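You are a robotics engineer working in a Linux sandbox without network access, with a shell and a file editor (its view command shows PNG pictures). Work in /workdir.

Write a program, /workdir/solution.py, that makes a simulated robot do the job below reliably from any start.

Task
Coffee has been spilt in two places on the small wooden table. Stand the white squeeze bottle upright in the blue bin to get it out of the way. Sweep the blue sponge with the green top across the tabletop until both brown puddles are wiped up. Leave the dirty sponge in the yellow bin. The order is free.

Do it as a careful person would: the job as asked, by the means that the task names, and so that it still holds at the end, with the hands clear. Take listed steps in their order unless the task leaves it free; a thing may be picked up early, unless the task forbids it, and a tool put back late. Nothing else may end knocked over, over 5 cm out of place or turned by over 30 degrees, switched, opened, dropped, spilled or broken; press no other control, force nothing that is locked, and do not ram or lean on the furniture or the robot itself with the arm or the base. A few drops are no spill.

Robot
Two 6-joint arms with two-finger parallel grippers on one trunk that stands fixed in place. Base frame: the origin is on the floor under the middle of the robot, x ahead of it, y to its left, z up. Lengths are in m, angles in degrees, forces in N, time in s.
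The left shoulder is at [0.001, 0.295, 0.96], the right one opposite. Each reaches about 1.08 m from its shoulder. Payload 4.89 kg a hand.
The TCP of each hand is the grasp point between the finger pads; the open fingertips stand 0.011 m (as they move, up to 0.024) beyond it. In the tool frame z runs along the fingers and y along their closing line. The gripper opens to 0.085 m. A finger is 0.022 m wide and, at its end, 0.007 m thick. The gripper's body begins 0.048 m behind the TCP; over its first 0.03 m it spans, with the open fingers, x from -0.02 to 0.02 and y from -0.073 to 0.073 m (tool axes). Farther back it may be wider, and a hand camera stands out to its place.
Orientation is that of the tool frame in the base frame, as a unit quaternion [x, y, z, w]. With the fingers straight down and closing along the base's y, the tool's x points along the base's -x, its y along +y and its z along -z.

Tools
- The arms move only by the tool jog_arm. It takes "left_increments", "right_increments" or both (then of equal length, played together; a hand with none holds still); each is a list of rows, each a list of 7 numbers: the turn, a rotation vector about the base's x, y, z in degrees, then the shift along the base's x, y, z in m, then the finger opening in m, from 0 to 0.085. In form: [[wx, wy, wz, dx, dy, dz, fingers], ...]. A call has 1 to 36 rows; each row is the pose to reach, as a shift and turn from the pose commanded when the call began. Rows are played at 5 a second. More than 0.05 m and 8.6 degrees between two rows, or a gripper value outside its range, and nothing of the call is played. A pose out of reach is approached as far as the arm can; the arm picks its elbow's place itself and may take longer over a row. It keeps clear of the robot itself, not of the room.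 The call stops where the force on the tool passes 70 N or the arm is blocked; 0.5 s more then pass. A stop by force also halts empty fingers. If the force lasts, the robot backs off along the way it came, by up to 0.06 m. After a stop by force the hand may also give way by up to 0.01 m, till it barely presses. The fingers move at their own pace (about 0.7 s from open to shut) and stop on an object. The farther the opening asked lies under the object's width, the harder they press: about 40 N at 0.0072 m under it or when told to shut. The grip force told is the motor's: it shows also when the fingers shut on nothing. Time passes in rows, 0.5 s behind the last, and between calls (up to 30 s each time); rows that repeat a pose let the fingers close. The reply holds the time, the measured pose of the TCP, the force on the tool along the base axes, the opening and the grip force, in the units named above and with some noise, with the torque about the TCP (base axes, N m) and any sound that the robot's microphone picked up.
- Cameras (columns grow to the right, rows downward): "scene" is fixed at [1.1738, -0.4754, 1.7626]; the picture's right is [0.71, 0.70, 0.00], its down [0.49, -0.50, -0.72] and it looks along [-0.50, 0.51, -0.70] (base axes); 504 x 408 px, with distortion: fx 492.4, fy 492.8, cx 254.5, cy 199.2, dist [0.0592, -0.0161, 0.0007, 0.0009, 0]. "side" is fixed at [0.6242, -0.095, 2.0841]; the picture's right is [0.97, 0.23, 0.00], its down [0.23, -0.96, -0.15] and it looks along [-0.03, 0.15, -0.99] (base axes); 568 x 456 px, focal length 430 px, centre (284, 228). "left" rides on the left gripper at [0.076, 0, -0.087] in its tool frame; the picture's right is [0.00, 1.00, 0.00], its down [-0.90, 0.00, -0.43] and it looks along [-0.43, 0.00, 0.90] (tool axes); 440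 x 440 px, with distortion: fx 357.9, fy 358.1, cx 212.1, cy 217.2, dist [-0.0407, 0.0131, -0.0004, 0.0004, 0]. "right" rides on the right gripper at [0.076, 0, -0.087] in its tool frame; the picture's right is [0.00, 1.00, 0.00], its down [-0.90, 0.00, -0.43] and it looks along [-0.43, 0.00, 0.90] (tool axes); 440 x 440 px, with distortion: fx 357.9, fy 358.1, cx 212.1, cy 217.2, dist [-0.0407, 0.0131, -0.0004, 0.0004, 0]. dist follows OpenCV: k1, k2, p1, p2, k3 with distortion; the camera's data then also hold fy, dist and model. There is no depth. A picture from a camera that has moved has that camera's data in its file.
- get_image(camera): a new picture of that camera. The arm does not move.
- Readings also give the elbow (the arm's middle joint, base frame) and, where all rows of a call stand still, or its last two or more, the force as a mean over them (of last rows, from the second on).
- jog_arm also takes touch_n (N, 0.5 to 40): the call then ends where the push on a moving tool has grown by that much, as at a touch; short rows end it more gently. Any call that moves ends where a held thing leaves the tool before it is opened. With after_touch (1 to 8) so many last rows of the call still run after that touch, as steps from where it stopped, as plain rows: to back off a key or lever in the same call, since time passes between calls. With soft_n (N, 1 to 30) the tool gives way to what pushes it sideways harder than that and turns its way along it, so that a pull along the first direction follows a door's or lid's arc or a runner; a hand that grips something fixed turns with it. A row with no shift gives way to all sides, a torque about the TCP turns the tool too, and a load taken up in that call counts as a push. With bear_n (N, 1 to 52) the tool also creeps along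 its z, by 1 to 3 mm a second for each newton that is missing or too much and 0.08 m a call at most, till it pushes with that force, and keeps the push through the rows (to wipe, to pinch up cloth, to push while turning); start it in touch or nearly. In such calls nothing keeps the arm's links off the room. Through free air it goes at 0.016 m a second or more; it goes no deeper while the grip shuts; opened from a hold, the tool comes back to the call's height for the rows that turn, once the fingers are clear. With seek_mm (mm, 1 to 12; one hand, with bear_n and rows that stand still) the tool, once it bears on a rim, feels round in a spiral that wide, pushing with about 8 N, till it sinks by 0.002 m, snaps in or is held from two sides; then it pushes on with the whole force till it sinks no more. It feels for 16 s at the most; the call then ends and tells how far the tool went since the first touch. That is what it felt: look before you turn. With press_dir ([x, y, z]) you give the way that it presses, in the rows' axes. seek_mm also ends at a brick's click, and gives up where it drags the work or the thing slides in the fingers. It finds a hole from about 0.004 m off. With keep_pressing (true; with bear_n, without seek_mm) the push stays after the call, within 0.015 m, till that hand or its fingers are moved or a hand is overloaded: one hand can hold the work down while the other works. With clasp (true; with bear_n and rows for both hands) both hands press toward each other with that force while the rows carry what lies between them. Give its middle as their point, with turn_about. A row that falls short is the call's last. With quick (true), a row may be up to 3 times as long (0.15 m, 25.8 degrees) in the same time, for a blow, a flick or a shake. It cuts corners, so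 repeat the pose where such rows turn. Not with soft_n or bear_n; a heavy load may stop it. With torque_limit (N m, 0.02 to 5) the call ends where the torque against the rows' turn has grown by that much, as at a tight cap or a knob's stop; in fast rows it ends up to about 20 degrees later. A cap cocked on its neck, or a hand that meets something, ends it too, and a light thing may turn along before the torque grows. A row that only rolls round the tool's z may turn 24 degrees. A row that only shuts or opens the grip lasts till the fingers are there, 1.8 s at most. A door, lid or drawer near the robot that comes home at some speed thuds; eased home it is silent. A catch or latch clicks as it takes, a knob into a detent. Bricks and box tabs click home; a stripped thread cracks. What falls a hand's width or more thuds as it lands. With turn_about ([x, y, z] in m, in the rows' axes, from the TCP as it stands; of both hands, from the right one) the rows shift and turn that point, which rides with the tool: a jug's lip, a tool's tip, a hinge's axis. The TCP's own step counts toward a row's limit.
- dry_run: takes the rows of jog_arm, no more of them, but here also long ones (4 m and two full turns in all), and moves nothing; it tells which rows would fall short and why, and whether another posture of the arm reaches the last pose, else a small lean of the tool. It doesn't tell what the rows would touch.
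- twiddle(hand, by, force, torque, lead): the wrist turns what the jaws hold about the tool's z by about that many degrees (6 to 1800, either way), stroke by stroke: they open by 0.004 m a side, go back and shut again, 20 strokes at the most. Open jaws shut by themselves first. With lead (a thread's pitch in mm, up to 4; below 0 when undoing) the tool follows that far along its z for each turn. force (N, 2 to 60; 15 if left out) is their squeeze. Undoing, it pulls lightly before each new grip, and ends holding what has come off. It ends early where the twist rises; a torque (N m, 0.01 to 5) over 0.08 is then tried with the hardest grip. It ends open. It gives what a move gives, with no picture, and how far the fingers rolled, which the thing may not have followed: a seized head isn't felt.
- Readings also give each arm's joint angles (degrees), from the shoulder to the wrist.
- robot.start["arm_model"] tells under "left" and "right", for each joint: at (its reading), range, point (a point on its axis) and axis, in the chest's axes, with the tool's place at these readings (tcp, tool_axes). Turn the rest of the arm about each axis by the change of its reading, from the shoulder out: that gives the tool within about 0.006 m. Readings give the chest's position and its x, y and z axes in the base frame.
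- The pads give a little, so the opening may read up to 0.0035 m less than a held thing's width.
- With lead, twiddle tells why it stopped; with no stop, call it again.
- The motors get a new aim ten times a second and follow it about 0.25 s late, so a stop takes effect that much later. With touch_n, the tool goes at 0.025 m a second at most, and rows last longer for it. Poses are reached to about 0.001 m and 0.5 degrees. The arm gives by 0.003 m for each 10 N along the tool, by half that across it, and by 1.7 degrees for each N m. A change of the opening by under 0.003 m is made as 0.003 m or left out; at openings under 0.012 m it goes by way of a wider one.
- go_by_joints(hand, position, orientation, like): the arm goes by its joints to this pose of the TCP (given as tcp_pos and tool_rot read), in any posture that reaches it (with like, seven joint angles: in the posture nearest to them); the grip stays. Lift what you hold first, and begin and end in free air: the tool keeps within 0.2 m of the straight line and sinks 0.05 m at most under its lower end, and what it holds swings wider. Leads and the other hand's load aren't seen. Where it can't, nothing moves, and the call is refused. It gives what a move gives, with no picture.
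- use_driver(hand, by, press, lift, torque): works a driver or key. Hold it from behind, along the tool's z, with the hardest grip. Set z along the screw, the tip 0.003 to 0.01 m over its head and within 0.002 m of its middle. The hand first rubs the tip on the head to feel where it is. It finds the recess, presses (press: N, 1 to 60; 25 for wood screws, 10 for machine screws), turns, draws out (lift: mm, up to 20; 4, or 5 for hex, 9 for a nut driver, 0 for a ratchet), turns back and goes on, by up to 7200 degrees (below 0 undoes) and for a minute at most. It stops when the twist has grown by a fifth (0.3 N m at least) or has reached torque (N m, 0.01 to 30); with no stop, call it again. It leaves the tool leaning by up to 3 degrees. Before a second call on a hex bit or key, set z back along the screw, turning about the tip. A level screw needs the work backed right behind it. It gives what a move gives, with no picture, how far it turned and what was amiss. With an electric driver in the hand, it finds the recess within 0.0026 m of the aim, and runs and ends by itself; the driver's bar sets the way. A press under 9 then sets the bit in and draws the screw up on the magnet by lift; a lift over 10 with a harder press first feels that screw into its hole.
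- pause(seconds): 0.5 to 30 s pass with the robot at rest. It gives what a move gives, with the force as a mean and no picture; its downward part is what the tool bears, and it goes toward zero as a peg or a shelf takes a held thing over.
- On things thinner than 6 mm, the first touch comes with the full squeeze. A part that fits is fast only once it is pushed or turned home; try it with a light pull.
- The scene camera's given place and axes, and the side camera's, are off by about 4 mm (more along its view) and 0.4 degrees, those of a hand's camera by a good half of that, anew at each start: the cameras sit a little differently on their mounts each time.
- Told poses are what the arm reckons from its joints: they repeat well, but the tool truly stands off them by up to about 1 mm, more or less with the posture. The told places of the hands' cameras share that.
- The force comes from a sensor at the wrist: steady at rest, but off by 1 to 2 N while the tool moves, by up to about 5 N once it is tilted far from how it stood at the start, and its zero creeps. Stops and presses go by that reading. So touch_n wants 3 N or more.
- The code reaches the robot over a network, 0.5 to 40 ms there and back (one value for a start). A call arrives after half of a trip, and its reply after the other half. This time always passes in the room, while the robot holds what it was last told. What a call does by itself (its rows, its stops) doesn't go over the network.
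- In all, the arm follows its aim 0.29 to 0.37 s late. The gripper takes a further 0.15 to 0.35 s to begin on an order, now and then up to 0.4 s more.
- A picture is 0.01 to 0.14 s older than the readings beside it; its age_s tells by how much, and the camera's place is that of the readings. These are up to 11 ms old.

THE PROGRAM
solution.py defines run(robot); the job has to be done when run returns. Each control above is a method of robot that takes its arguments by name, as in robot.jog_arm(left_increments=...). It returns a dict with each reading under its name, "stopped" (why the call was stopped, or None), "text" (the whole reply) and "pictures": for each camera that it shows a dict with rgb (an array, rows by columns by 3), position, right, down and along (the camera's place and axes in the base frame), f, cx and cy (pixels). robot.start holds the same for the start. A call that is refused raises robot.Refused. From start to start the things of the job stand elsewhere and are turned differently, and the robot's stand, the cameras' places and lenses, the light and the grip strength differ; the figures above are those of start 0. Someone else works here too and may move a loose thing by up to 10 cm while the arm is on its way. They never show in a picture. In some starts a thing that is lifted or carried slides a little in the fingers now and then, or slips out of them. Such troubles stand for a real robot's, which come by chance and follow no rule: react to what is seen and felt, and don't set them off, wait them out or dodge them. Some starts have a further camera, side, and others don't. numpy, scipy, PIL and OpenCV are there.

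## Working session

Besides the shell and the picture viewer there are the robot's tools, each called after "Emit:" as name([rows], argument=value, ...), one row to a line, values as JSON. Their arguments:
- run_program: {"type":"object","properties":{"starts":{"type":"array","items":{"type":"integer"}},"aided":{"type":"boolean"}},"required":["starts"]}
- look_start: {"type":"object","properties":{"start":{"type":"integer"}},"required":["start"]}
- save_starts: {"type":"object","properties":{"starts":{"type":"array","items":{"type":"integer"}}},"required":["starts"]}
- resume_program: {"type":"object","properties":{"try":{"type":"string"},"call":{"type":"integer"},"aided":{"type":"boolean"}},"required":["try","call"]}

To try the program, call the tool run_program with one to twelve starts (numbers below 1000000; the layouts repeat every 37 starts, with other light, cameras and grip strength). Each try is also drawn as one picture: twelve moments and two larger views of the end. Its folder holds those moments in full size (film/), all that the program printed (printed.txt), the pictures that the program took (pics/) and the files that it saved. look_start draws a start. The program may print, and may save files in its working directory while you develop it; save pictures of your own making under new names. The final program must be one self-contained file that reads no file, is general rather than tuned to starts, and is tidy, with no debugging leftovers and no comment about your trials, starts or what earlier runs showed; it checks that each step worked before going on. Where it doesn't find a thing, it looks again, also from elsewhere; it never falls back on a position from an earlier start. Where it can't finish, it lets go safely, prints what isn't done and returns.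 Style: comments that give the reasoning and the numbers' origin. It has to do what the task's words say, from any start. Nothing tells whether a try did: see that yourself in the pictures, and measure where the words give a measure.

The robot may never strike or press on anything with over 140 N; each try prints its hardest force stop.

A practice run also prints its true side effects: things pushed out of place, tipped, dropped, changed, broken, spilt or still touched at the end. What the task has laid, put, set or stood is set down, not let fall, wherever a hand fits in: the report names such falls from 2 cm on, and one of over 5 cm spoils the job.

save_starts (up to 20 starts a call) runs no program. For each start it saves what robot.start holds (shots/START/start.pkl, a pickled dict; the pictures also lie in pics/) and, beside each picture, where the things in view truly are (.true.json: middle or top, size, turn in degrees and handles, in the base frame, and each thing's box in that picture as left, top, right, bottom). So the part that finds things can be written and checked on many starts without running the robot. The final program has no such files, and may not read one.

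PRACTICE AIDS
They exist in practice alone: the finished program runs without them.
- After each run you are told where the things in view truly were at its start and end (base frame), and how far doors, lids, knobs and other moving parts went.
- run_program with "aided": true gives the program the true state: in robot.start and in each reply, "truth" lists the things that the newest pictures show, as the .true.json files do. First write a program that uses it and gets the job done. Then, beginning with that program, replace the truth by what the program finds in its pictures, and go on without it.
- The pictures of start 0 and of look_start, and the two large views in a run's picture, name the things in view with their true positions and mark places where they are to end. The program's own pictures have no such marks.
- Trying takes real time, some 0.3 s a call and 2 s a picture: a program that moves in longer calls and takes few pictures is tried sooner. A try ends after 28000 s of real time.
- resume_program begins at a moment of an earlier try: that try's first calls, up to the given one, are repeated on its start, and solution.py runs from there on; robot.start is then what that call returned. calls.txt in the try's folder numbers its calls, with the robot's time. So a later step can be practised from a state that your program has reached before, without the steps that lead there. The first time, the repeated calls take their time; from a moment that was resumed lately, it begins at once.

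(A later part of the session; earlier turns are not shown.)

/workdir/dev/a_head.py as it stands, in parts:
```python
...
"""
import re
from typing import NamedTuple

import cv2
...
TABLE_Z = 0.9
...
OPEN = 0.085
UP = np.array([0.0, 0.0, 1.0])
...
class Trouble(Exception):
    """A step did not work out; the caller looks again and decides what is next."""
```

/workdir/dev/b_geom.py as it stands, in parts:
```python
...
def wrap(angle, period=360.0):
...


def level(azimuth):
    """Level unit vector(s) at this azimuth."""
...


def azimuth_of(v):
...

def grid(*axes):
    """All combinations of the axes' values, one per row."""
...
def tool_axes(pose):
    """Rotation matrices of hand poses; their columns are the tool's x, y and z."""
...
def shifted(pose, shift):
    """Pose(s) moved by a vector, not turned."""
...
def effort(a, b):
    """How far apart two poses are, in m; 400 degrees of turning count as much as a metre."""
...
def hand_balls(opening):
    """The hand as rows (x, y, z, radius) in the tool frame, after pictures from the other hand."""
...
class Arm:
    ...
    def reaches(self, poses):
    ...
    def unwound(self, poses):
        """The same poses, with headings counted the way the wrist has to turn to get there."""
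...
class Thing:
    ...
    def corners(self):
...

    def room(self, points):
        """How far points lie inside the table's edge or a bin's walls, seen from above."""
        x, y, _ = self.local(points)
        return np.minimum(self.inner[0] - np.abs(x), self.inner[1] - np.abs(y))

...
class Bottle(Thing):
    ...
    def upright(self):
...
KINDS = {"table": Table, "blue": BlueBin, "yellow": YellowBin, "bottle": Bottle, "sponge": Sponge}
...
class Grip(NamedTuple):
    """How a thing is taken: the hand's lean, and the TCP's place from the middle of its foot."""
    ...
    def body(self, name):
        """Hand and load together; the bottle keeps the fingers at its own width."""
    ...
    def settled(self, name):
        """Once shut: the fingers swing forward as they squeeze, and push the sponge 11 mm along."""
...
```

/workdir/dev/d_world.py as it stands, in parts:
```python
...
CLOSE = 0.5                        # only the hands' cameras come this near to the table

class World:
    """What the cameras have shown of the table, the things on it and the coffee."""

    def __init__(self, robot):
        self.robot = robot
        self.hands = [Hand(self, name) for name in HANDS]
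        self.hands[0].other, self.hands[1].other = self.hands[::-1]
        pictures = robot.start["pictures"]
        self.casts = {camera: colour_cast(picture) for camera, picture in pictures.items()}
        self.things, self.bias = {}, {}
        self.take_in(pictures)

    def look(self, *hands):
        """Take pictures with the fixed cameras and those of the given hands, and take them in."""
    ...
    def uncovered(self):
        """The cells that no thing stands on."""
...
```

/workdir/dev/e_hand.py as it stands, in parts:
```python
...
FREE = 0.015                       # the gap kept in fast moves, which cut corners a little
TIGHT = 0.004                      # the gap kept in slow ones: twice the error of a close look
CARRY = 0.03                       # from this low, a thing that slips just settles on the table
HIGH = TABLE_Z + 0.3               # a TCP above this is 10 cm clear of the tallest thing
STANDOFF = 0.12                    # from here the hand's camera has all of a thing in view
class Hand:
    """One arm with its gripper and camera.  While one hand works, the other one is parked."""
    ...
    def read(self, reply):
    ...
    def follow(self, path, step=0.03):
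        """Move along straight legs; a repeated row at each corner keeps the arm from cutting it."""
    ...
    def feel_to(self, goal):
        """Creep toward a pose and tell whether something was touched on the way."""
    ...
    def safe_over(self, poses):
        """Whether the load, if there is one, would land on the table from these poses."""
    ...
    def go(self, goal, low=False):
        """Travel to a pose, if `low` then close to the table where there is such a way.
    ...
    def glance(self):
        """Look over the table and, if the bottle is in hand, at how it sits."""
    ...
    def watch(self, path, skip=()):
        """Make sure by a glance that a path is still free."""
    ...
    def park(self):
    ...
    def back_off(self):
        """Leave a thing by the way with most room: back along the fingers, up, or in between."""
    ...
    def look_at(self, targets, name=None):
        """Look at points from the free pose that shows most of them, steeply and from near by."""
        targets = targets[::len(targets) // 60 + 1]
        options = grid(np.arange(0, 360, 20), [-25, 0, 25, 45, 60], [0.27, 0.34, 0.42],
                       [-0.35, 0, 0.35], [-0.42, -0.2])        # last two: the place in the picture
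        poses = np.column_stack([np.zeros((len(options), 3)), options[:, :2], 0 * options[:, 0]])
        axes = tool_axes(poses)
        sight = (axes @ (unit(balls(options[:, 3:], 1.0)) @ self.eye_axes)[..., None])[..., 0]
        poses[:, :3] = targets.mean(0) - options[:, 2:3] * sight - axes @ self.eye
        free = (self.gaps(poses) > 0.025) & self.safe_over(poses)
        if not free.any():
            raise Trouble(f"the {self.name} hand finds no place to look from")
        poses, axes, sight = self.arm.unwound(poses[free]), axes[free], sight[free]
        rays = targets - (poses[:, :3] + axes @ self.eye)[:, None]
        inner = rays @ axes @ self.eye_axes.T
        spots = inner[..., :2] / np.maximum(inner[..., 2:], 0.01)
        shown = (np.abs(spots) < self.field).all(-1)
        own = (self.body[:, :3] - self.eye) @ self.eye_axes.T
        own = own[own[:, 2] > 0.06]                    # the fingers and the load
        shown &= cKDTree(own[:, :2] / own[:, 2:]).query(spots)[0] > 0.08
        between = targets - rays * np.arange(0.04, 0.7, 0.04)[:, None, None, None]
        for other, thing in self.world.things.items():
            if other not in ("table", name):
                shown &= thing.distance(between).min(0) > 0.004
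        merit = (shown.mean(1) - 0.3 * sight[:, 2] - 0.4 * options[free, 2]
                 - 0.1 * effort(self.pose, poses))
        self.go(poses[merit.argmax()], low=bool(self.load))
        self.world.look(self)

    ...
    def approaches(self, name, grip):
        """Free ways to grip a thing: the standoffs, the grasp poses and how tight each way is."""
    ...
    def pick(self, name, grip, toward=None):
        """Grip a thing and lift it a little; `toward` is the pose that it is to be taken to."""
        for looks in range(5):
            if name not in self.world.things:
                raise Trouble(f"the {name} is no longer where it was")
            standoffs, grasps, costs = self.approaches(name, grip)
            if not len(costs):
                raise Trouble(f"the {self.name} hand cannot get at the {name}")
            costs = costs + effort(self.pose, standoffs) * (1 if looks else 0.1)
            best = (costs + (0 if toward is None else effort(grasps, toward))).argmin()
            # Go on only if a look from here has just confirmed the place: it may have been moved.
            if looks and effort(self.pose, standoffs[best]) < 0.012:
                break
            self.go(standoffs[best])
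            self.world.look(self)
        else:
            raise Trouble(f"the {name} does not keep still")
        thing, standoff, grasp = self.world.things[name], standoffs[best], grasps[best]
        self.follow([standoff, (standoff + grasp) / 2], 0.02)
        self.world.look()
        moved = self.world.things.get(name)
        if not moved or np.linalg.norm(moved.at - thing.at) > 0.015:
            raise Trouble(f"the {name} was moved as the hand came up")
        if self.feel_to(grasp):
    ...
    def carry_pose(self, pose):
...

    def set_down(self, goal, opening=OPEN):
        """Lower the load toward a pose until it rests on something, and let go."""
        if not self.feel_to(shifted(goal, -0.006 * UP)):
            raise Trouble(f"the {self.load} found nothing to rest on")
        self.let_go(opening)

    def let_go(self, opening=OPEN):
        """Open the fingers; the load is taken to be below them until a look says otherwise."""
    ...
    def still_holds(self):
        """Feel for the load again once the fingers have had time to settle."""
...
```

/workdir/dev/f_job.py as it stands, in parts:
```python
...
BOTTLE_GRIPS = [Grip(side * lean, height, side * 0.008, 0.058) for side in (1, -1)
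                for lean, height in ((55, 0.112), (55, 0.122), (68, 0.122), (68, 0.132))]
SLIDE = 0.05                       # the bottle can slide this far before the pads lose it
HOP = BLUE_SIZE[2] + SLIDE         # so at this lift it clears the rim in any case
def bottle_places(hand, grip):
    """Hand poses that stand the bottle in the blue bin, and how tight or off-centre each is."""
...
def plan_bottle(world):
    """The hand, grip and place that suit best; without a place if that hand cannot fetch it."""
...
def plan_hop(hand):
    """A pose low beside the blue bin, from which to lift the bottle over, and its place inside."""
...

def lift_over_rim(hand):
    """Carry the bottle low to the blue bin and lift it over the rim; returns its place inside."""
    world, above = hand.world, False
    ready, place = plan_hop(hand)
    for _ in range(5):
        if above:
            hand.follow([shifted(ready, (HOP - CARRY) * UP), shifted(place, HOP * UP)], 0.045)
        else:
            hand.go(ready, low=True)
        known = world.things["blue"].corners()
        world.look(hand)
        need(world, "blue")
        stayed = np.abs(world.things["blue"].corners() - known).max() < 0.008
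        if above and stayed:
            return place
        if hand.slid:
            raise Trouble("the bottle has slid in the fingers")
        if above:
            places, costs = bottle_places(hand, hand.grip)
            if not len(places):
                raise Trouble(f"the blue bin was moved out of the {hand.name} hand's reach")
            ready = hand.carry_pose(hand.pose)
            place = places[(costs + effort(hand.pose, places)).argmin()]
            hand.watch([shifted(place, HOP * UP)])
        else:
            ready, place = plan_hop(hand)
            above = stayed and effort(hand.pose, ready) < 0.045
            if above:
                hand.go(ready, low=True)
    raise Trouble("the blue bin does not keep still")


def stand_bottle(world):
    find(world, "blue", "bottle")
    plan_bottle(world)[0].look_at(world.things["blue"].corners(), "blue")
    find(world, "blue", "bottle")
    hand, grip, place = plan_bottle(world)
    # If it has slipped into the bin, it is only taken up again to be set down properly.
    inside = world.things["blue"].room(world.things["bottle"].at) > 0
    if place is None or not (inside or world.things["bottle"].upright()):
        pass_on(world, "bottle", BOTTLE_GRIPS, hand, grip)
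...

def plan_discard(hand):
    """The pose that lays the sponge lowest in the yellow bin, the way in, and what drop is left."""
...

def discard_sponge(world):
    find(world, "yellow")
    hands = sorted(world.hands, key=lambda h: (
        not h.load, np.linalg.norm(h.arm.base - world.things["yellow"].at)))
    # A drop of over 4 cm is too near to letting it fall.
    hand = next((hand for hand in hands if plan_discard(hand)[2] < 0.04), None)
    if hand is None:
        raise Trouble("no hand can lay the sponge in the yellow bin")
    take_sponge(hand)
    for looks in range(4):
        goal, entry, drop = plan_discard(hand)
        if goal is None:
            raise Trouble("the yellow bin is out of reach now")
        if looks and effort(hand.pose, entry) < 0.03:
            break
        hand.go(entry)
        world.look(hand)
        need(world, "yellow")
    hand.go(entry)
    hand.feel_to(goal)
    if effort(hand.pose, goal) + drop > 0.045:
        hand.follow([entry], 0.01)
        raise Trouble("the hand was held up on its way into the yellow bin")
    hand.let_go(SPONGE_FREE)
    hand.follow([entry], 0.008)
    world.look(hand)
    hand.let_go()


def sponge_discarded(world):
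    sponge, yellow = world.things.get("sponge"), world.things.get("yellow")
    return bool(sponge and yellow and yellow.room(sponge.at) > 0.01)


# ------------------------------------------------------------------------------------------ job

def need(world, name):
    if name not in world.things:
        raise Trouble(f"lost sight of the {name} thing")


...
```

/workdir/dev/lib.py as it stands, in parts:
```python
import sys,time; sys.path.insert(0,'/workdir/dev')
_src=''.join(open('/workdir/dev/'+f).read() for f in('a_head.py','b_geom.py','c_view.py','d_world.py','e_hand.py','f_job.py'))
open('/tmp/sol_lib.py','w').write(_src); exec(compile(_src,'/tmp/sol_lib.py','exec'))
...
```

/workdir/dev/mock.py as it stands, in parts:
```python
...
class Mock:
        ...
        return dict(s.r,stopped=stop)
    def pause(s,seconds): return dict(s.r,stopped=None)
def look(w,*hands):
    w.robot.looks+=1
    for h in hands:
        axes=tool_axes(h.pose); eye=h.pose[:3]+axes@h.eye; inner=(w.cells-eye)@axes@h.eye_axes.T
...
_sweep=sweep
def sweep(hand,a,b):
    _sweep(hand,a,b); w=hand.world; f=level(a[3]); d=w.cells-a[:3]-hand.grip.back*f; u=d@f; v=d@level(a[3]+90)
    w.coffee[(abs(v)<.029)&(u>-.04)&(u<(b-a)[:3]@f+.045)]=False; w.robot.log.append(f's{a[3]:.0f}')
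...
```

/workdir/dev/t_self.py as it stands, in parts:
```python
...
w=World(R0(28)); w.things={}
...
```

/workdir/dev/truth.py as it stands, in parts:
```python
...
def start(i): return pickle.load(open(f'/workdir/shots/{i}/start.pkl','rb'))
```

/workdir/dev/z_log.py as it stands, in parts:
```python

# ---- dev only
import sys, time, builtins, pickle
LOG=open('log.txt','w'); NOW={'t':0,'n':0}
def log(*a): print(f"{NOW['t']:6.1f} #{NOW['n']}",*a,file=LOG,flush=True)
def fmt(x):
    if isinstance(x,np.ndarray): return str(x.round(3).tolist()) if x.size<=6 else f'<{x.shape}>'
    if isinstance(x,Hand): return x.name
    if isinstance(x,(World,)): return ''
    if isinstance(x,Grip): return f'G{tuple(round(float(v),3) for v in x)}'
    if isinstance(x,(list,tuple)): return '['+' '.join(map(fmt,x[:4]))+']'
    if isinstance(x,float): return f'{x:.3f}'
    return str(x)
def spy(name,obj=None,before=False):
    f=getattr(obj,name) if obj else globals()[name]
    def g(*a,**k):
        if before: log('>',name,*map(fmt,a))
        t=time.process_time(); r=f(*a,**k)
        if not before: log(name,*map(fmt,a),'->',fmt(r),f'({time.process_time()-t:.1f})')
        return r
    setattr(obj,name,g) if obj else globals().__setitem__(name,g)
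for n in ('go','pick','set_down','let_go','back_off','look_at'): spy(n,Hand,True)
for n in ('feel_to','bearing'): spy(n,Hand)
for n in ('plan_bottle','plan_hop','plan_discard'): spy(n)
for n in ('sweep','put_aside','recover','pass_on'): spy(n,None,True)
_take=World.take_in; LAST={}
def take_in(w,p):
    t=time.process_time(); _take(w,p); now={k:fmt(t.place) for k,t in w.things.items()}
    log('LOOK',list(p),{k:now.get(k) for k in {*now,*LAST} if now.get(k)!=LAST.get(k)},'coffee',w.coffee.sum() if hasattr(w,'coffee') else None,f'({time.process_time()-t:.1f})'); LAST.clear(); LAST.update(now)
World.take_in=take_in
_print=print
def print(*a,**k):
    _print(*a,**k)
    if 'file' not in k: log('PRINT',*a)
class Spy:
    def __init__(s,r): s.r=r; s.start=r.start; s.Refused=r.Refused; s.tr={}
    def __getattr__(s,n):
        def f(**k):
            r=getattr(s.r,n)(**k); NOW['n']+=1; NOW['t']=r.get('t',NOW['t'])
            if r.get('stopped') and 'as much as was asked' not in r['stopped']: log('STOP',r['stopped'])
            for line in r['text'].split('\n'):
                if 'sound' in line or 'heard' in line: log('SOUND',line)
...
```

```bash
cd /workdir/dev && python - <<'EOF'
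import re
s=open('f_job.py').read()
head=s[:s.index('def lift_over_rim')]
disc=s[s.index('def plan_discard'):s.index('def discard_sponge')]
new=head+'''def lift_over_rim(hand):
    """Carry the bottle low to the blue bin and lift it over the rim; returns its place inside."""
    world = hand.world
    for _ in range(4):
        ready, place = plan_hop(hand)
        planned_for = world.things["blue"]
        hand.go(ready, low=True)
        hand.glance()
        if planned_for.same_place(world.things["blue"], 0.008):
            break
    hop = [shifted(ready, (HOP - CARRY) * UP), shifted(place, HOP * UP)]
    for _ in range(4):
        hand.watch(hop)
        hand.follow(hop, 0.045)
        world.look(hand)
        if planned_for.same_place(world.things["blue"], TIGHT):
            return place
        planned_for = world.things["blue"]
        places, costs = bottle_places(hand, hand.grip)
        if not len(places):
            raise Trouble(f"the blue bin was moved out of the {hand.name} hand's reach")
        place = places[(costs + effort(hand.pose, places)).argmin()]
        hop = [shifted(place, HOP * UP)]
    raise Trouble("the blue bin does not keep still")


def stand_bottle(world):
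    find(world, "blue", "bottle")
    plan_bottle(world)[0].look_at(world.things["blue"].corners(), "blue")
    if in_bin(world, "bottle"):
        return
    find(world, "blue", "bottle")
    hand, grip, place = plan_bottle(world)
    inside = world.things["blue"].room(world.things["bottle"].at) > 0
    if place is None or not (inside or world.things["bottle"].upright()):
        pass_on(world, "bottle", BOTTLE_GRIPS, hand, grip)
        hand, grip, place = plan_bottle(world)
    hand.pick("bottle", grip, place)
    if inside and place is not None:                   # it leans in the bin: stand it up there
        hand.go(shifted(place, CARRY * UP))
    else:
        place = lift_over_rim(hand)
        hand.follow([shifted(place, (SLIDE + 0.005) * UP)], 0.04)
    hand.lower(place)
    if hand.pose[2] > place[2] + 0.018:                # right only if the bottle has slid down
        world.look(hand)
        if not hand.slid:
            raise Trouble("the hand was held up on its way into the blue bin")
    hand.let_go()
    hand.back_off()
    confirm(hand, "bottle")


# --------------------------------------------------------------------------------------- sponge

# The sponge is taken across its width, near its tail, by a hand that leans along it: that reaches
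# farthest, and lets the sponge go deep into the yellow bin while the wide knuckles stay outside.
# Squeezed to 34 mm it holds with 6 to 7 N; the shut fingertips then stay 8 mm above its sole.
WIPE_GRIP = Grip(45, 0.033, 0.026, 0.034)
SPONGE_GRIPS = [WIPE_GRIP] + [Grip(lean, 0.035, back, 0.034)
                              for lean in (25, 0, -25) for back in (0, 0.02, -0.02)]
SPONGE_FREE = 0.068                # the opening at which it is released in the bin
SWATH = 0.018                      # half a lane; the sponge clears 0.031, so most spots get two
NOSE = 0.043                       # it wipes this far ahead of its middle
PUDDLE_REACH = 0.085               # a puddle is up to 0.13 long


def take_sponge(hand, toward=None):
    """See to it that this hand holds the sponge squarely in the wiping grip."""
    world = hand.world
    if hand.load:
        world.look(hand)
        if not hand.slid:
            return
        put_aside(hand)
    if not hand.other.load:
        find(world, "sponge")
    if hand.other.load or not len(hand.approaches("sponge", WIPE_GRIP)[0]):
        pass_on(world, "sponge", SPONGE_GRIPS, hand, WIPE_GRIP)
    hand.pick("sponge", WIPE_GRIP, toward)


def sponge_hands(world):
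    """Both hands; first the one that holds the sponge, or else the one nearer to its bin."""
    yellow = world.things.get("yellow", world.things["table"])
    first = nearest_hand(world, yellow.at)
    return first, first.other


def patches(mask, least):
    """The connected patches of a map that have at least so many cells, the largest first."""
    labels, count = ndimage.label(mask)
    sizes = np.bincount(labels.ravel(), minlength=count + 1)[1:]
    return [labels == k + 1 for k in np.argsort(-sizes) if sizes[k] >= least]


def find_puddles(world, known):
    """The middles of puddles other than the known ones, each confirmed by a close look."""
    def middles():
        found = list(known)
        for patch in patches(world.coffee, 100):       # a ninth of a puddle
            middle = world.cells[patch].mean(0)
            if all(np.linalg.norm(middle - other) > PUDDLE_REACH for other in found):
                found.append(middle)
        return found

    look_round(world, lambda: len(middles()) >= 2)
    for middle in middles()[len(known):]:
        inspect(world, middle)
    return middles()[len(known):]


def zone_round(world, middle):
    return np.linalg.norm(world.cells - middle, axis=-1) < PUDDLE_REACH


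def inspect(world, middle):
    """The cells of a puddle that are wet, after looking closely at all that was not yet seen so."""
    zone = zone_round(world, middle)
    for _ in range(3):
        unseen = zone & (world.seen_from > CLOSE) & world.uncovered()
        if unseen.sum() < 0.03 * zone.sum():
            break
        nearest_hand(world, middle).look_at(world.cells[unseen])
    # A speck of under 4 cells (25 mm2) is no more than grain.
    return sum(patches(zone & world.coffee & world.uncovered(), 4), np.zeros_like(zone)) > 0


def plan_strokes(hand, dirt):
    """Forward strokes (first and last pose) that cover the points, and the share they cover."""
    grip = WIPE_GRIP.settled("sponge")
    centre = dirt.mean(0)
    reach = np.linalg.norm(dirt - centre, axis=1).max()
    headings, lanes = np.arange(0, 360, 15), np.arange(-reach - SWATH, reach + SWATH, 0.008)
    steps = np.arange(-reach - 0.06, reach + 0.02, 0.006)
    heading, lane, step = grid(headings, lanes, steps).T
    feet = centre + level(heading + 90) * lane[:, None] + level(heading) * step[:, None]
    poses = hand.arm.unwound(grip.poses(feet, heading))
    # Pressed on, the hand is 4 mm lower than where the sponge just touches.
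    gaps = hand.gaps(shifted(poses, -0.004 * UP), grip.body("sponge"), skip=["table", "sponge"])
    gaps[~hand.arm.reaches(shifted(poses, CARRY * UP))] = -1
    candidates = []
    for (heading, lane), line, line_gaps in zip(
            grid(headings, lanes), poses.reshape(-1, len(steps), 6), gaps.reshape(-1, len(steps))):
        along, across = level(np.array([heading, heading + 90])) @ (dirt - centre).T
        for margin, worth in ((FREE, 1), (TIGHT, 0.3)):        # graze past a bin only if need be
            for free in map(np.flatnonzero, patches(line_gaps > margin, 6)):
                # It sweeps only what its nose reaches and its middle was behind at the start.
                covers = ((np.abs(across - lane) < SWATH) & (along > steps[free[0]] - 0.01)
                          & (along < steps[free[-1]] + NOSE))
                candidates.append((covers, along, steps[free], line[free], worth))
    strokes, left, last = [], np.ones(len(dirt), bool), hand.pose

    def merit(candidate):
        covers, _, _, line, worth = candidate
        turn = abs(line[0, 3] - last[3]) / (90 if strokes else 400)    # side by side is quickest
        return worth * (covers & left).sum() / (1 + turn)

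    while candidates:
        covers, along, marks, line, _ = max(candidates, key=merit)
        along = along[covers & left]
        if not len(along):
            break
        # Begin with the nose just short of the coffee and end with the middle past it.
        first = np.clip(np.searchsorted(marks, along.min() - 0.055), 0, len(marks) - 6)
        last = line[np.clip(np.searchsorted(marks, along.max() + 0.01), first + 5, len(marks) - 1)]
        strokes.append((line[first], last))
        left &= ~covers
    return strokes, 1 - left.mean()


def sweep(hand, first, last, zone):
    hand.go(hand.carry_pose(first), low=True)
    hand.watch([first, last, hand.carry_pose(last)], skip=["table"])
    hand.world.seen_from[zone] = np.inf                # what was seen here will no longer hold
    hand.lower(first)
    if hand.pose[2] > first[2] + 0.015:
        hand.slid = True
        raise Trouble("the sponge hangs too low in the fingers")
    # The sponge gives 1.4 mm for each N: 2 mm more make the touch 3 to 4 N.
    down = (hand.pose[2] - 0.002 - first[2]) * UP
    hand.follow([shifted(first, down), shifted(last, down), hand.carry_pose(last)], 0.012)


def wipe(world, middle):
    """Sweep a puddle, look, and sweep what is left; tells whether nothing is left in the end."""
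    for _ in range(5):
        dirt = inspect(world, middle)
        if not dirt.any():
            return True
        # Two cells more all round make up for the error of the look.
        points = world.cells[ndimage.binary_dilation(dirt, iterations=2) & world.uncovered()]
        plans = []
        for hand in sponge_hands(world):
            plans.append((*plan_strokes(hand, points), hand))
            if plans[-1][1] > 0.9:
                break
        strokes, _, hand = max(plans, key=lambda plan: plan[1])
        if not strokes:
            return False
        take_sponge(hand, strokes[0][0])
        for first, last in plan_strokes(hand, points)[0]:      # the pick may have shown news
            sweep(hand, first, last, zone_round(world, middle))
    return not inspect(world, middle).any()


'''+disc+'''def discard_sponge(world):
    find(world, "yellow")
    if in_bin(world, "sponge"):
        return
    # A drop of over 4 cm is too near to letting it fall: then the other hand may do better.
    hand, other = sponge_hands(world)
    drop = plan_discard(hand)[2]
    if drop > 0.04 and plan_discard(other)[2] < drop:
        hand = other
    elif np.isinf(drop):
        raise Trouble("no hand can lay the sponge in the yellow bin")
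    for _ in range(4):
        take_sponge(hand)
        planned_for = world.things["yellow"]
        goal, entry, drop = plan_discard(hand)
        if goal is None:
            raise Trouble(f"the yellow bin was moved out of the {hand.name} hand's reach")
        hand.go(entry)
        world.look(hand)
        if planned_for.same_place(world.things["yellow"], TIGHT / 2) and not hand.slid:
            break
    else:
        raise Trouble("the yellow bin does not keep still")
    hand.feel_to(goal)
    if effort(hand.pose, goal) > max(0.045 - drop, 0.008):
        hand.follow([entry], 0.01)
        raise Trouble("the hand was held up on its way into the yellow bin")
    hand.let_go(SPONGE_FREE)
    hand.follow([entry], 0.008)
    confirm(hand, "sponge")


# ------------------------------------------------------------------------------------------ job

BIN_FOR = {"bottle": "blue", "sponge": "yellow"}
# Each look from here shows about 0.5 m square; together they show all that the arms can reach.
LOOKOUTS = grid([0.35, 0.6], [-0.45, -0.15, 0.15, 0.45], [HIGH + 0.02], [180], [0], [0])


def nearest_hand(world, point):
    """The hand that is to go to a point: the one that holds something, else the nearer."""
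    return min(world.hands, key=lambda h: (not h.load, np.linalg.norm(h.arm.base - point)))


def look_round(world, found):
    """Look over the table part by part, from above the tallest thing, until `found()`."""
    for pose in LOOKOUTS:
        if found():
            return
        hand = nearest_hand(world, pose[:3])
        if hand.gaps(pose[None])[0] > FREE and hand.safe_over(pose[None]):
            hand.go(pose)
            world.look(hand)


def find(world, *names):
    look_round(world, lambda: world.things.keys() >= set(names))
    return [world.things[name] for name in names]


def look_closely(world, name):
    thing, = find(world, name)
    nearest_hand(world, thing.at).look_at(thing.corners(), name)


def in_bin(world, name):
    """Whether a thing was last seen in its bin, and the bottle upright."""
    thing, box = world.things.get(name), world.things.get(BIN_FOR[name])
    return bool(thing and box and box.room(thing.at) > 0.01
                and (name != "bottle" or thing.upright()))


def confirm(hand, name):
    """See that what the hand has just left is in its bin, if need be by a second look."""
    world = hand.world
    world.look(hand)
    hand.let_go()
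    if name not in world.seen:
        hand.look_at(world.things[BIN_FOR[name]].corners(), BIN_FOR[name])
    if name not in world.seen:
        world.things.pop(name, None)
    if not in_bin(world, name):
        raise Trouble(f"the {name} is not in its bin as it should be")


def free_spot(hand, taker, grip):
    """The nearest pose that sets the load on a dry spot, where a taker's grip can get at it."""
    world = hand.world
    spots = world.cells[::12, ::12].reshape(-1, 3)
    spots = spots[world.things["table"].room(spots) > 0.07]
    if world.coffee.any():
        spots = spots[cKDTree(world.cells[world.coffee]).query(spots)[0] > 0.07]
    index, headings = grid(np.arange(len(spots)), np.arange(0, 360, 15)).T
    feet = spots[index.astype(int)]
    goals = hand.arm.unwound(hand.grip.poses(feet, headings))
    for batch in np.array_split(np.argsort(effort(hand.pose, goals)), 20):
        free = ((hand.release_gaps(goals[batch]) > FREE)
                & (hand.gaps(shifted(goals[batch], 3 * CARRY * UP)) > FREE))
        if taker:
            # With 10 degrees to spare either way: the thing will not lie exactly as it was set.
            free &= np.any([np.all([taker.gaps(shifted(grasps, -back * tool_axes(grasps)[..., 2]),
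                                               hand_balls(OPEN), ["table"]) > 0.03
                                    for spare in (-10, 0, 10) for back in (0, STANDOFF)
                                    for grasps in [grip.poses(feet[batch],
                                                              headings[batch] + turn + spare)]], 0)
                            for turn in (0, 180)], 0)
        if free.any():
            return goals[batch][free.argmax()]
    raise Trouble(f"there is no free spot for the {hand.load}")


def put_aside(hand, taker=None, grip=None):
    """Set the load down on the table: right where it is if that will do, else on a free spot."""
    goal = np.array([*hand.pose[:2], TABLE_Z + hand.grip.height, hand.pose[3], hand.grip.lean, 0])
    if (taker or effort(hand.pose, goal) > 2 * CARRY or hand.release_gaps(goal[None])[0] < TIGHT
            or not hand.safe_over(goal[None])):
        goal = free_spot(hand, taker, grip)
        lift = SLIDE * hand.slid * UP                  # a load that has slid hangs lower
        hand.follow([shifted(hand.pose, lift)])
        hand.go(shifted(hand.carry_pose(goal), lift), low=True)
    hand.lower(goal)
    hand.let_go()
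    hand.back_off()
    hand.world.look(hand)


def pass_on(world, name, grips, taker, grip):
    """Have either hand move a thing to where the taker's grip can get at it."""
    giver = taker.other
    if not giver.load:
        ways = [(costs.min() + 0.05 * rank, hand, spare) for rank, spare in enumerate(grips)
                for hand in world.hands for costs in hand.approaches(name, spare)[2:] if len(costs)]
        if not ways:
            raise Trouble(f"no hand can get at the {name}")
        _, giver, spare = min(ways, key=lambda way: way[0])
        giver.pick(name, spare)
    put_aside(giver, taker, grip)


def recover(world):
    """After a mishap: put down all but a sponge that sits well, get clear and look again."""
    for hand in world.hands:
        if hand.load and hand.still_holds():
            world.look(hand)
            if hand.slid or (hand.load, hand.grip) != ("sponge", WIPE_GRIP.settled("sponge")):
                put_aside(hand)
        elif hand.load or hand.pose[2] < HIGH:
            yellow = world.things.get("yellow")        # in there, the fingers cannot open wide
            hand.let_go(SPONGE_FREE if yellow and yellow.room(hand.pose[:3]) > 0 else OPEN)
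            hand.back_off()
            hand.let_go()
            world.look(hand)


def withdraw(world):
    for hand in sorted(world.hands, key=lambda h: h.pose[2]):  # the lower one was at work
        if hand.load:
            put_aside(hand)
        hand.park()
    world.look()


def persist(step, world, *details):
    """Try a step five times at most; returns its result, or None if it never worked out."""
    mishaps = (Trouble, world.robot.Refused)
    for _ in range(5):
        try:
            return step(world, *details)
        except mishaps as mishap:
            reason = str(mishap)
        with suppress(*mishaps):
            recover(world)
    print(f"A step had to be given up: {reason}.")
    return None


def run(robot):
    world = World(robot)
    persist(withdraw, world)
    if not persist(find, world, "table"):
        print("Not done: the whole job, for the table was not found.")
        return
    # The bottle goes first, to be out of the way; the yellow bin is measured while hands are empty.
    persist(stand_bottle, world)
    persist(look_closely, world, "yellow")
    puddles, dry = [], []
    for _ in range(2):                                 # the second round finds what was hidden
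        for middle in persist(find_puddles, world, puddles) or []:
            puddles.append(middle)
            dry.append(persist(wipe, world, middle))
    persist(discard_sponge, world)
    persist(withdraw, world)
    for name, step in (("bottle", stand_bottle), ("sponge", discard_sponge)):
        if not in_bin(world, name):                    # it has to hold with the hands clear
            persist(step, world)
            persist(withdraw, world)
    for done, what in ((in_bin(world, "bottle"), "the bottle does not stand in the blue bin"),
                       (len(puddles) >= 2, f"only {len(puddles)} of the two puddles were found"),
                       (all(dry), "some coffee is still on the table"),
                       (in_bin(world, "sponge"), "the sponge is not in the yellow bin"),
                       (not any(hand.load for hand in world.hands), "a hand is not empty")):
        if not done:
            print(f"Not done: {what}.")
'''
open('f_job.py','w').write(new)

s=open('a_head.py').read()
s=s.replace("import re\nfrom typing","import re\nfrom contextlib import suppress\nfrom typing")
open('a_head.py','w').write(s)

s=open('b_geom.py').read()
s=s.replace('''    def room(self, points):
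        """How far points lie inside the table's''','''    def same_place(self, other, tolerance):
        return cKDTree(self.corners()).query(other.corners())[0].max() < tolerance

    def room(self, points):
        """How far points lie inside the table's''')
open('b_geom.py','w').write(s)

s=open('d_world.py').read()
s=s.replace('''class World:
''','''class Known(dict):
    """The things whose places are known, by name."""

    def __missing__(self, name):
        raise Trouble(f"the {name}{' bin' * issubclass(KINDS[name], Bin)} is nowhere to be seen")


class World:
''')
s=s.replace("self.things, self.bias = {}, {}","self.things, self.bias = Known(), {}")
open('d_world.py','w').write(s)

s=open('e_hand.py').read()
s=s.replace('''            if name not in self.world.things:
                raise Trouble(f"the {name} is no longer where it was")
''','')
s=s.replace('''        moved = self.world.things.get(name)
        if not moved or np.linalg.norm(moved.at - thing.at) > 0.015:
''','''        if np.linalg.norm(self.world.things[name].at - thing.at) > 0.015:
''')
s=s.replace('''    def set_down(self, goal, opening=OPEN):
        """Lower the load toward a pose until it rests on something, and let go."""
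        if not self.feel_to(shifted(goal, -0.006 * UP)):
            raise Trouble(f"the {self.load} found nothing to rest on")
        self.let_go(opening)
''','''    def lower(self, goal):
        """Lower the load toward a pose until it rests on something."""
        # 10 mm lower, the sponge pushes back with 7 N and the fingertips are still 5 mm up.
        if not self.feel_to(shifted(goal, -0.01 * UP)):
            raise Trouble(f"the {self.load} found nothing to rest on")

    def release_gaps(self, poses):
        """The gaps that load and open fingers would have, standing on the table at these poses."""
        return self.gaps(poses, self.grip._replace(opening=OPEN).body(self.load), skip=["table"])
''')
s=s.replace('''        if not free.any():
            raise Trouble(f"the {self.name} hand finds no place to look from")
''','''        if not free.any():
            return
''')
open('e_hand.py','w').write(s)
EOF
grep -n "set_down\|need(" *.py | grep -v "^sol_\|^x\|^e[0-9]\|^core"; awk 'length>100{print FILENAME": "FNR}' a_head.py b_geom.py c_view.py d_world.py e_hand.py f_job.py; cat truth.py
```

```text
mock.py:34:    h.load_feel=.006 if sys._getframe(1).f_code.co_name in('sweep','set_down') else 0; return _feel(h,g,**k)
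mock.py:49:spy('set_down',lambda a,r:f'down:h{a[0].pose[3]:.0f}',Hand)
z_log.py:23:for n in ('go','pick','set_down','let_go','back_off','look_at'): spy(n,Hand,True)
b_geom.py: 135
e_hand.py: 169
import json,glob,pickle,numpy as np
def truth(i,root='/workdir/shots'):
    th={}
    for f in glob.glob(f'{root}/{i}/pics/*.true.json'):
        for t in json.load(open(f))['things']: th[t['name']]=t
    return conv(th.values())
def conv(things):
    o={}
    for t in things:
        c=t['centre']
        if t['name']=='sponge':
            k=np.array(t['corners']); e=[k[1]-k[0],k[2]-k[1]]; e=max(e,key=lambda v:np.hypot(*v[:2]))
            o['sponge']=np.array([c[0],c[1],c[2],np.degrees(np.arctan2(e[1],e[0])),0])
        else:
            n={'squeeze bottle':'bottle','parts bin':'blue','reject cell bin':'yellow'}[t['name']]
            o[n]=np.array([c[0],c[1],0.9,t['yaw'],t['tilt']])
    return o
def start(i): return pickle.load(open(f'/workdir/shots/{i}/start.pkl','rb'))
```

```bash
cd /workdir/dev && wc -l f_job.py e_hand.py && grep -n "^def " f_job.py | head -50 && grep -n "class Known\|suppress\|same_place\|def lower\|def release_gaps" a_head.py b_geom.py d_world.py e_hand.py && sed -n 135p b_geom.py && sed -n 169p e_hand.py
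```

```text
  507 f_job.py
  365 e_hand.py
  872 total
14:def bottle_places(hand, grip):
26:def plan_bottle(world):
45:def plan_hop(hand):
61:def lift_over_rim(hand):
87:def stand_bottle(world):
128:def take_sponge(hand, toward=None):
143:def sponge_hands(world):
150:def patches(mask, least):
157:def find_puddles(world, known):
173:def zone_round(world, middle):
177:def inspect(world, middle):
189:def plan_strokes(hand, dirt):
232:def sweep(hand, first, last, zone):
245:def wipe(world, middle):
267:def plan_discard(hand):
305:def discard_sponge(world):
344:def nearest_hand(world, point):
349:def look_round(world, found):
360:def find(world, *names):
365:def look_closely(world, name):
370:def in_bin(world, name):
377:def confirm(hand, name):
390:def free_spot(hand, taker, grip):
416:def put_aside(hand, taker=None, grip=None):
431:def pass_on(world, name, grips, taker, grip):
444:def recover(world):
459:def withdraw(world):
467:def persist(step, world, *details):
481:def run(robot):
a_head.py:12:from contextlib import suppress
b_geom.py:226:    def same_place(self, other, tolerance):
d_world.py:9:class Known(dict):
e_hand.py:343:    def lower(self, goal):
e_hand.py:349:    def release_gaps(self, poses):
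        self.low[2], self.low[4] = 10, 20          # near straight, elbow or wrist would have to race
            vias[:, 4:] *= self.dice.random((400, 1)) ** 0.5           # upright, a wrist turns freely
```

```bash
cd /workdir/dev && python - <<'EOF'
def sub(f,a,b):
    s=open(f).read(); assert s.count(a)==1,(f,a,s.count(a)); open(f,'w').write(s.replace(a,b))
sub('b_geom.py',"# near straight, elbow or wrist would have to race","# near straight, elbow or wrist has to race")
sub('e_hand.py',"** 0.5           # upright, a wrist turns freely","** 0.5         # upright, a wrist turns freely")
sub('e_hand.py','''        """Lower the load toward a pose until it rests on something."""
        # 10 mm lower, the sponge pushes back with 7 N and the fingertips are still 5 mm up.
        if not self.feel_to(shifted(goal, -0.01 * UP)):
            raise Trouble(f"the {self.load} found nothing to rest on")
''','''        """Lower the load toward a pose and tell whether it came to rest on something."""
        # 10 mm lower, the sponge pushes back with 7 N and the fingertips are still 5 mm up.
        return self.feel_to(shifted(goal, -0.01 * UP))
''')
sub('f_job.py','''    hand.lower(place)
''','''    if not hand.lower(place):
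        raise Trouble("the bottle found nothing to rest on")
''')
sub('f_job.py','''    hand.lower(first)
    if hand.pose[2] > first[2] + 0.015:
        hand.slid = True
        raise Trouble("the sponge hangs too low in the fingers")
''','''    if not hand.lower(first) or hand.pose[2] > first[2] + 0.015:
        hand.slid = True
        raise Trouble("the sponge does not meet the table where it should")
''')
sub('f_job.py','''        if planned_for.same_place(world.things["blue"], 0.008):
''','''        if planned_for.same_place(world.things["blue"]):
''')
sub('f_job.py','''        if planned_for.same_place(world.things["blue"], TIGHT):
''','''        if planned_for.same_place(world.things["blue"]):
''')
sub('b_geom.py','''    def same_place(self, other, tolerance):
        return cKDTree(self.corners()).query(other.corners())[0].max() < tolerance
''','''    def same_place(self, other):
        """Whether two fits differ by no more than those from two partly hidden views may."""
        return cKDTree(self.corners()).query(other.corners())[0].max() < 0.008
''')
sub('f_job.py','''    for _ in range(4):
        take_sponge(hand)
        planned_for = world.things["yellow"]
        goal, entry, drop = plan_discard(hand)
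        if goal is None:
            raise Trouble(f"the yellow bin was moved out of the {hand.name} hand's reach")
        hand.go(entry)
        world.look(hand)
        if planned_for.same_place(world.things["yellow"], TIGHT / 2) and not hand.slid:
            break
    else:
        raise Trouble("the yellow bin does not keep still")
''','''    for looks in range(5):
        take_sponge(hand)                              # with the sponge in hand, this is a look
        goal, entry, drop = plan_discard(hand)
        if goal is None:
            raise Trouble(f"the yellow bin was moved out of the {hand.name} hand's reach")
        confirmed = looks and effort(hand.pose, entry) < 0.03
        hand.go(entry)
        if confirmed:
            break
    else:
        raise Trouble("the yellow bin does not keep still")
''')

open('z_log.py','w').write('''
# ---- dev only
import sys, time, builtins, pickle
LOG=open('log.txt','w'); NOW={'t':0,'n':0}; TRUE={}
def log(*a): print(f"{NOW['t']:6.1f} #{NOW['n']}",*a,file=LOG,flush=True)
def fmt(x):
    if isinstance(x,np.ndarray): return str(x.round(3).tolist()) if x.size<=6 else f'<{x.shape}>'
    if isinstance(x,Hand): return x.name
    if isinstance(x,(World,)): return ''
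    if isinstance(x,Grip): return f'G{tuple(round(float(v),3) for v in x)}'
    if isinstance(x,(list,tuple)): return '['+' '.join(map(fmt,x[:4]))+']'
    if isinstance(x,float): return f'{x:.3f}'
    return getattr(x,'__name__',str(x))
def spy(name,obj=None,before=False):
    f=getattr(obj,name) if obj else globals()[name]
    def g(*a,**k):
        if before: log('>',name,*map(fmt,a))
        t=time.process_time(); r=f(*a,**k)
        if not before: log(name,*map(fmt,a),'->',fmt(r),fmt(a[0].pose) if name=='feel_to' else '',f'({time.process_time()-t:.1f})')
        return r
    g.__name__=name
    setattr(obj,name,g) if obj else globals().__setitem__(name,g)
for n in ('go','pick','let_go','back_off','look_at'): spy(n,Hand,True)
for n in ('feel_to','still_holds'): spy(n,Hand)
for n in ('plan_bottle','plan_hop','plan_discard','find_puddles','wipe'): spy(n)
for n in ('sweep','put_aside','recover','pass_on','persist'): spy(n,None,True)
_ti=Trouble.__init__
def ti(s,*a): _ti(s,*a); log('TROUBLE',*a)
Trouble.__init__=ti
_cs=Hand.check_seat
def cs(h,v):
    if h.seat is not None: log('seat',h.load,round((v.backdrop&h.seat).sum()/max(h.seat.sum(),1),3),h.seat.sum())
    _cs(h,v)
Hand.check_seat=cs
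_take=World.take_in; LAST={}
def take_in(w,p):
    t=time.process_time(); _take(w,p); now={k:fmt(t.place) for k,t in w.things.items()}
    ch={k:now.get(k) for k in {*now,*LAST} if now.get(k)!=LAST.get(k)}
    err={k:(round(1000*float(np.linalg.norm(w.things[k].at[:2]-TRUE[k][:2]))),round(float(wrap(w.things[k].yaw-TRUE[k][3],180)),1)*(k!='bottle')) for k in ch if k in TRUE and k in w.things}
    log('LOOK',''.join(c[:2] for c in p),ch or '',f'ERR{err}' if err else '','unseen',[k for k in w.things if k not in w.seen and k!='table'],'coffee',w.coffee.sum() if hasattr(w,'coffee') else None,f'({time.process_time()-t:.1f})'); LAST.clear(); LAST.update(now)
World.take_in=take_in
_print=print
def print(*a,**k):
    _print(*a,**k)
    if 'file' not in k: log('PRINT',*a)
def note(things):
    for t in things or []:
        n={'squeeze bottle':'bottle','parts bin':'blue','reject cell bin':'yellow','sponge':'sponge'}.get(t['name'])
        if not n: continue
        yaw=t.get('yaw') or 0
        if n=='sponge':
            k=np.array(t['corners']); e=max([k[1]-k[0],k[2]-k[1]],key=lambda v:np.hypot(*v[:2])); yaw=float(azimuth_of(e))
        c=np.array([*t['centre'],yaw])
        if n not in TRUE or np.abs(TRUE[n][:3]-c[:3]).max()>.002: log('   TRUE',n,t['centre'],round(yaw,1),t.get('tilt'))
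        TRUE[n]=c
class Spy:
    def __init__(s,r): s.r=r; s.start=r.start; s.Refused=r.Refused; note(r.start.get('truth'))
    def __getattr__(s,n):
        def f(**k):
            try: r=getattr(s.r,n)(**k)
            except s.Refused as e: log('REFUSED',n,e); raise
            NOW['n']+=1; NOW['t']=r.get('t',NOW['t'])
            if r.get('stopped') and 'as much as was asked' not in r['stopped']: log('STOP',r['stopped'])
            for line in r['text'].split('\\n'):
                if 'sound' in line or 'heard' in line: log('SOUND',line)
            if n=='get_image': note(r.get('truth'))
            return r
        return f
_run=run
def run(robot): _run(Spy(robot)); log('END')
''')

s=open('mock.py').read()
s=s.replace("    def pause(s,seconds)","    def dry_run(s,**k): return {'text':'every row is in reach'}\n    def pause(s,seconds)")
s=s.replace("    w.robot.looks+=1\n","    w.robot.looks+=bool(w.stale or hands); w.stale=False; w.seen=set(w.things)\n")
s=s.replace('''def sweep(hand,a,b):
    _sweep(hand,a,b);''','''def sweep(hand,a,b,z):
    _sweep(hand,a,b,z);''')
s=s.replace("h.load_feel=.006 if sys._getframe(1).f_code.co_name in('sweep','set_down') else 0","h.load_feel=.01 if sys._getframe(1).f_code.co_name=='lower' else 0")
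s=s.replace("spy('set_down',lambda a,r:f'down:h{a[0].pose[3]:.0f}',Hand)","_ti=Trouble.__init__\ndef ti(s,*a): _ti(s,*a); ROB.log.append(f'TROUBLE({a[0]})')\nTrouble.__init__=ti")
open('mock.py','w').write(s)
EOF
export OMP_NUM_THREADS=1; python t_self.py | tail -12; timeout 500 python mock.py 0 0 8 25 26 28 32
```

```text
pose from this posture 9 neg 9 <FREE 9
joint 31 neg 10 <FREE 11
 meet the robot's body 18 neg 18 <FREE 18
ok 450 neg 69 <FREE 73
uld meet the other arm 12 neg 12 <FREE 12
0:    198s 77c 65l cpu7 Lr pick:r:bo:55/0.112/h300 NOROUTElow NOROUTElow Ll Ll pick:l:sp:45/0.033/h-25 s45 s45 s45 s45 Ll s45 s45 s45 s30 Ll [drop l 17] [drop l 17] [drop l 17]
8:    223s 86c 72l cpu5 Lr pick:r:bo:55/0.112/h70 Lr Ll pick:r:sp:45/0.033/h258 s300 s315 s315 s315 s315 Lr s375 s375 s360 s360 s360 Lr [drop r 23] [drop r 23] [drop r 23]
25:    243s 102c 85l cpu6 Lr pick:r:bo:55/0.112/h350 Lr Ll Lr pick:l:sp:45/0.033/h73 aside pick:r:sp:45/0.033/h105 s105 s105 s105 s105 Lr s120 s120 s120 s120 Lr [drop r 15] [drop r 15] [drop r 15]
26:    234s 92c 77l cpu5 Lr pick:r:bo:55/0.112/h340 Lr Ll pick:r:sp:45/0.033/h283 s315 s330 s330 s330 s330 s330 Lr s375 s375 s375 s375 s375 Lr [drop r 21] [drop r 21] NOROUTE [drop r 21]
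28:    203s 77c 64l cpu9 Lr pick:r:bo:55/0.112/h150 Lr Lr pick:r:sp:45/0.033/h134 s135 s135 s135 s135 NOROUTElow NOROUTElow Lr s330 s330 s330 s330 s330 Lr [drop r 12] [drop r 12] [drop r 12]
32:    172s 68c 57l cpu8 Lr pick:r:bo:55/0.112/h180 Lr Lr pick:r:sp:45/0.033/h242 s255 s255 s255 s255 Lr s330 s330 s330 Lr [drop r 12] [drop r 12] [drop r 12]
{'route': 0.7, 'plan_bottle': 0.2, 'look_at': 1.5, 'pick': 0.1, 'plan_hop': 0.1, 'plan_strokes': 1.3, 'plan_discard': 0.4, 'put_aside': 0.2}
```

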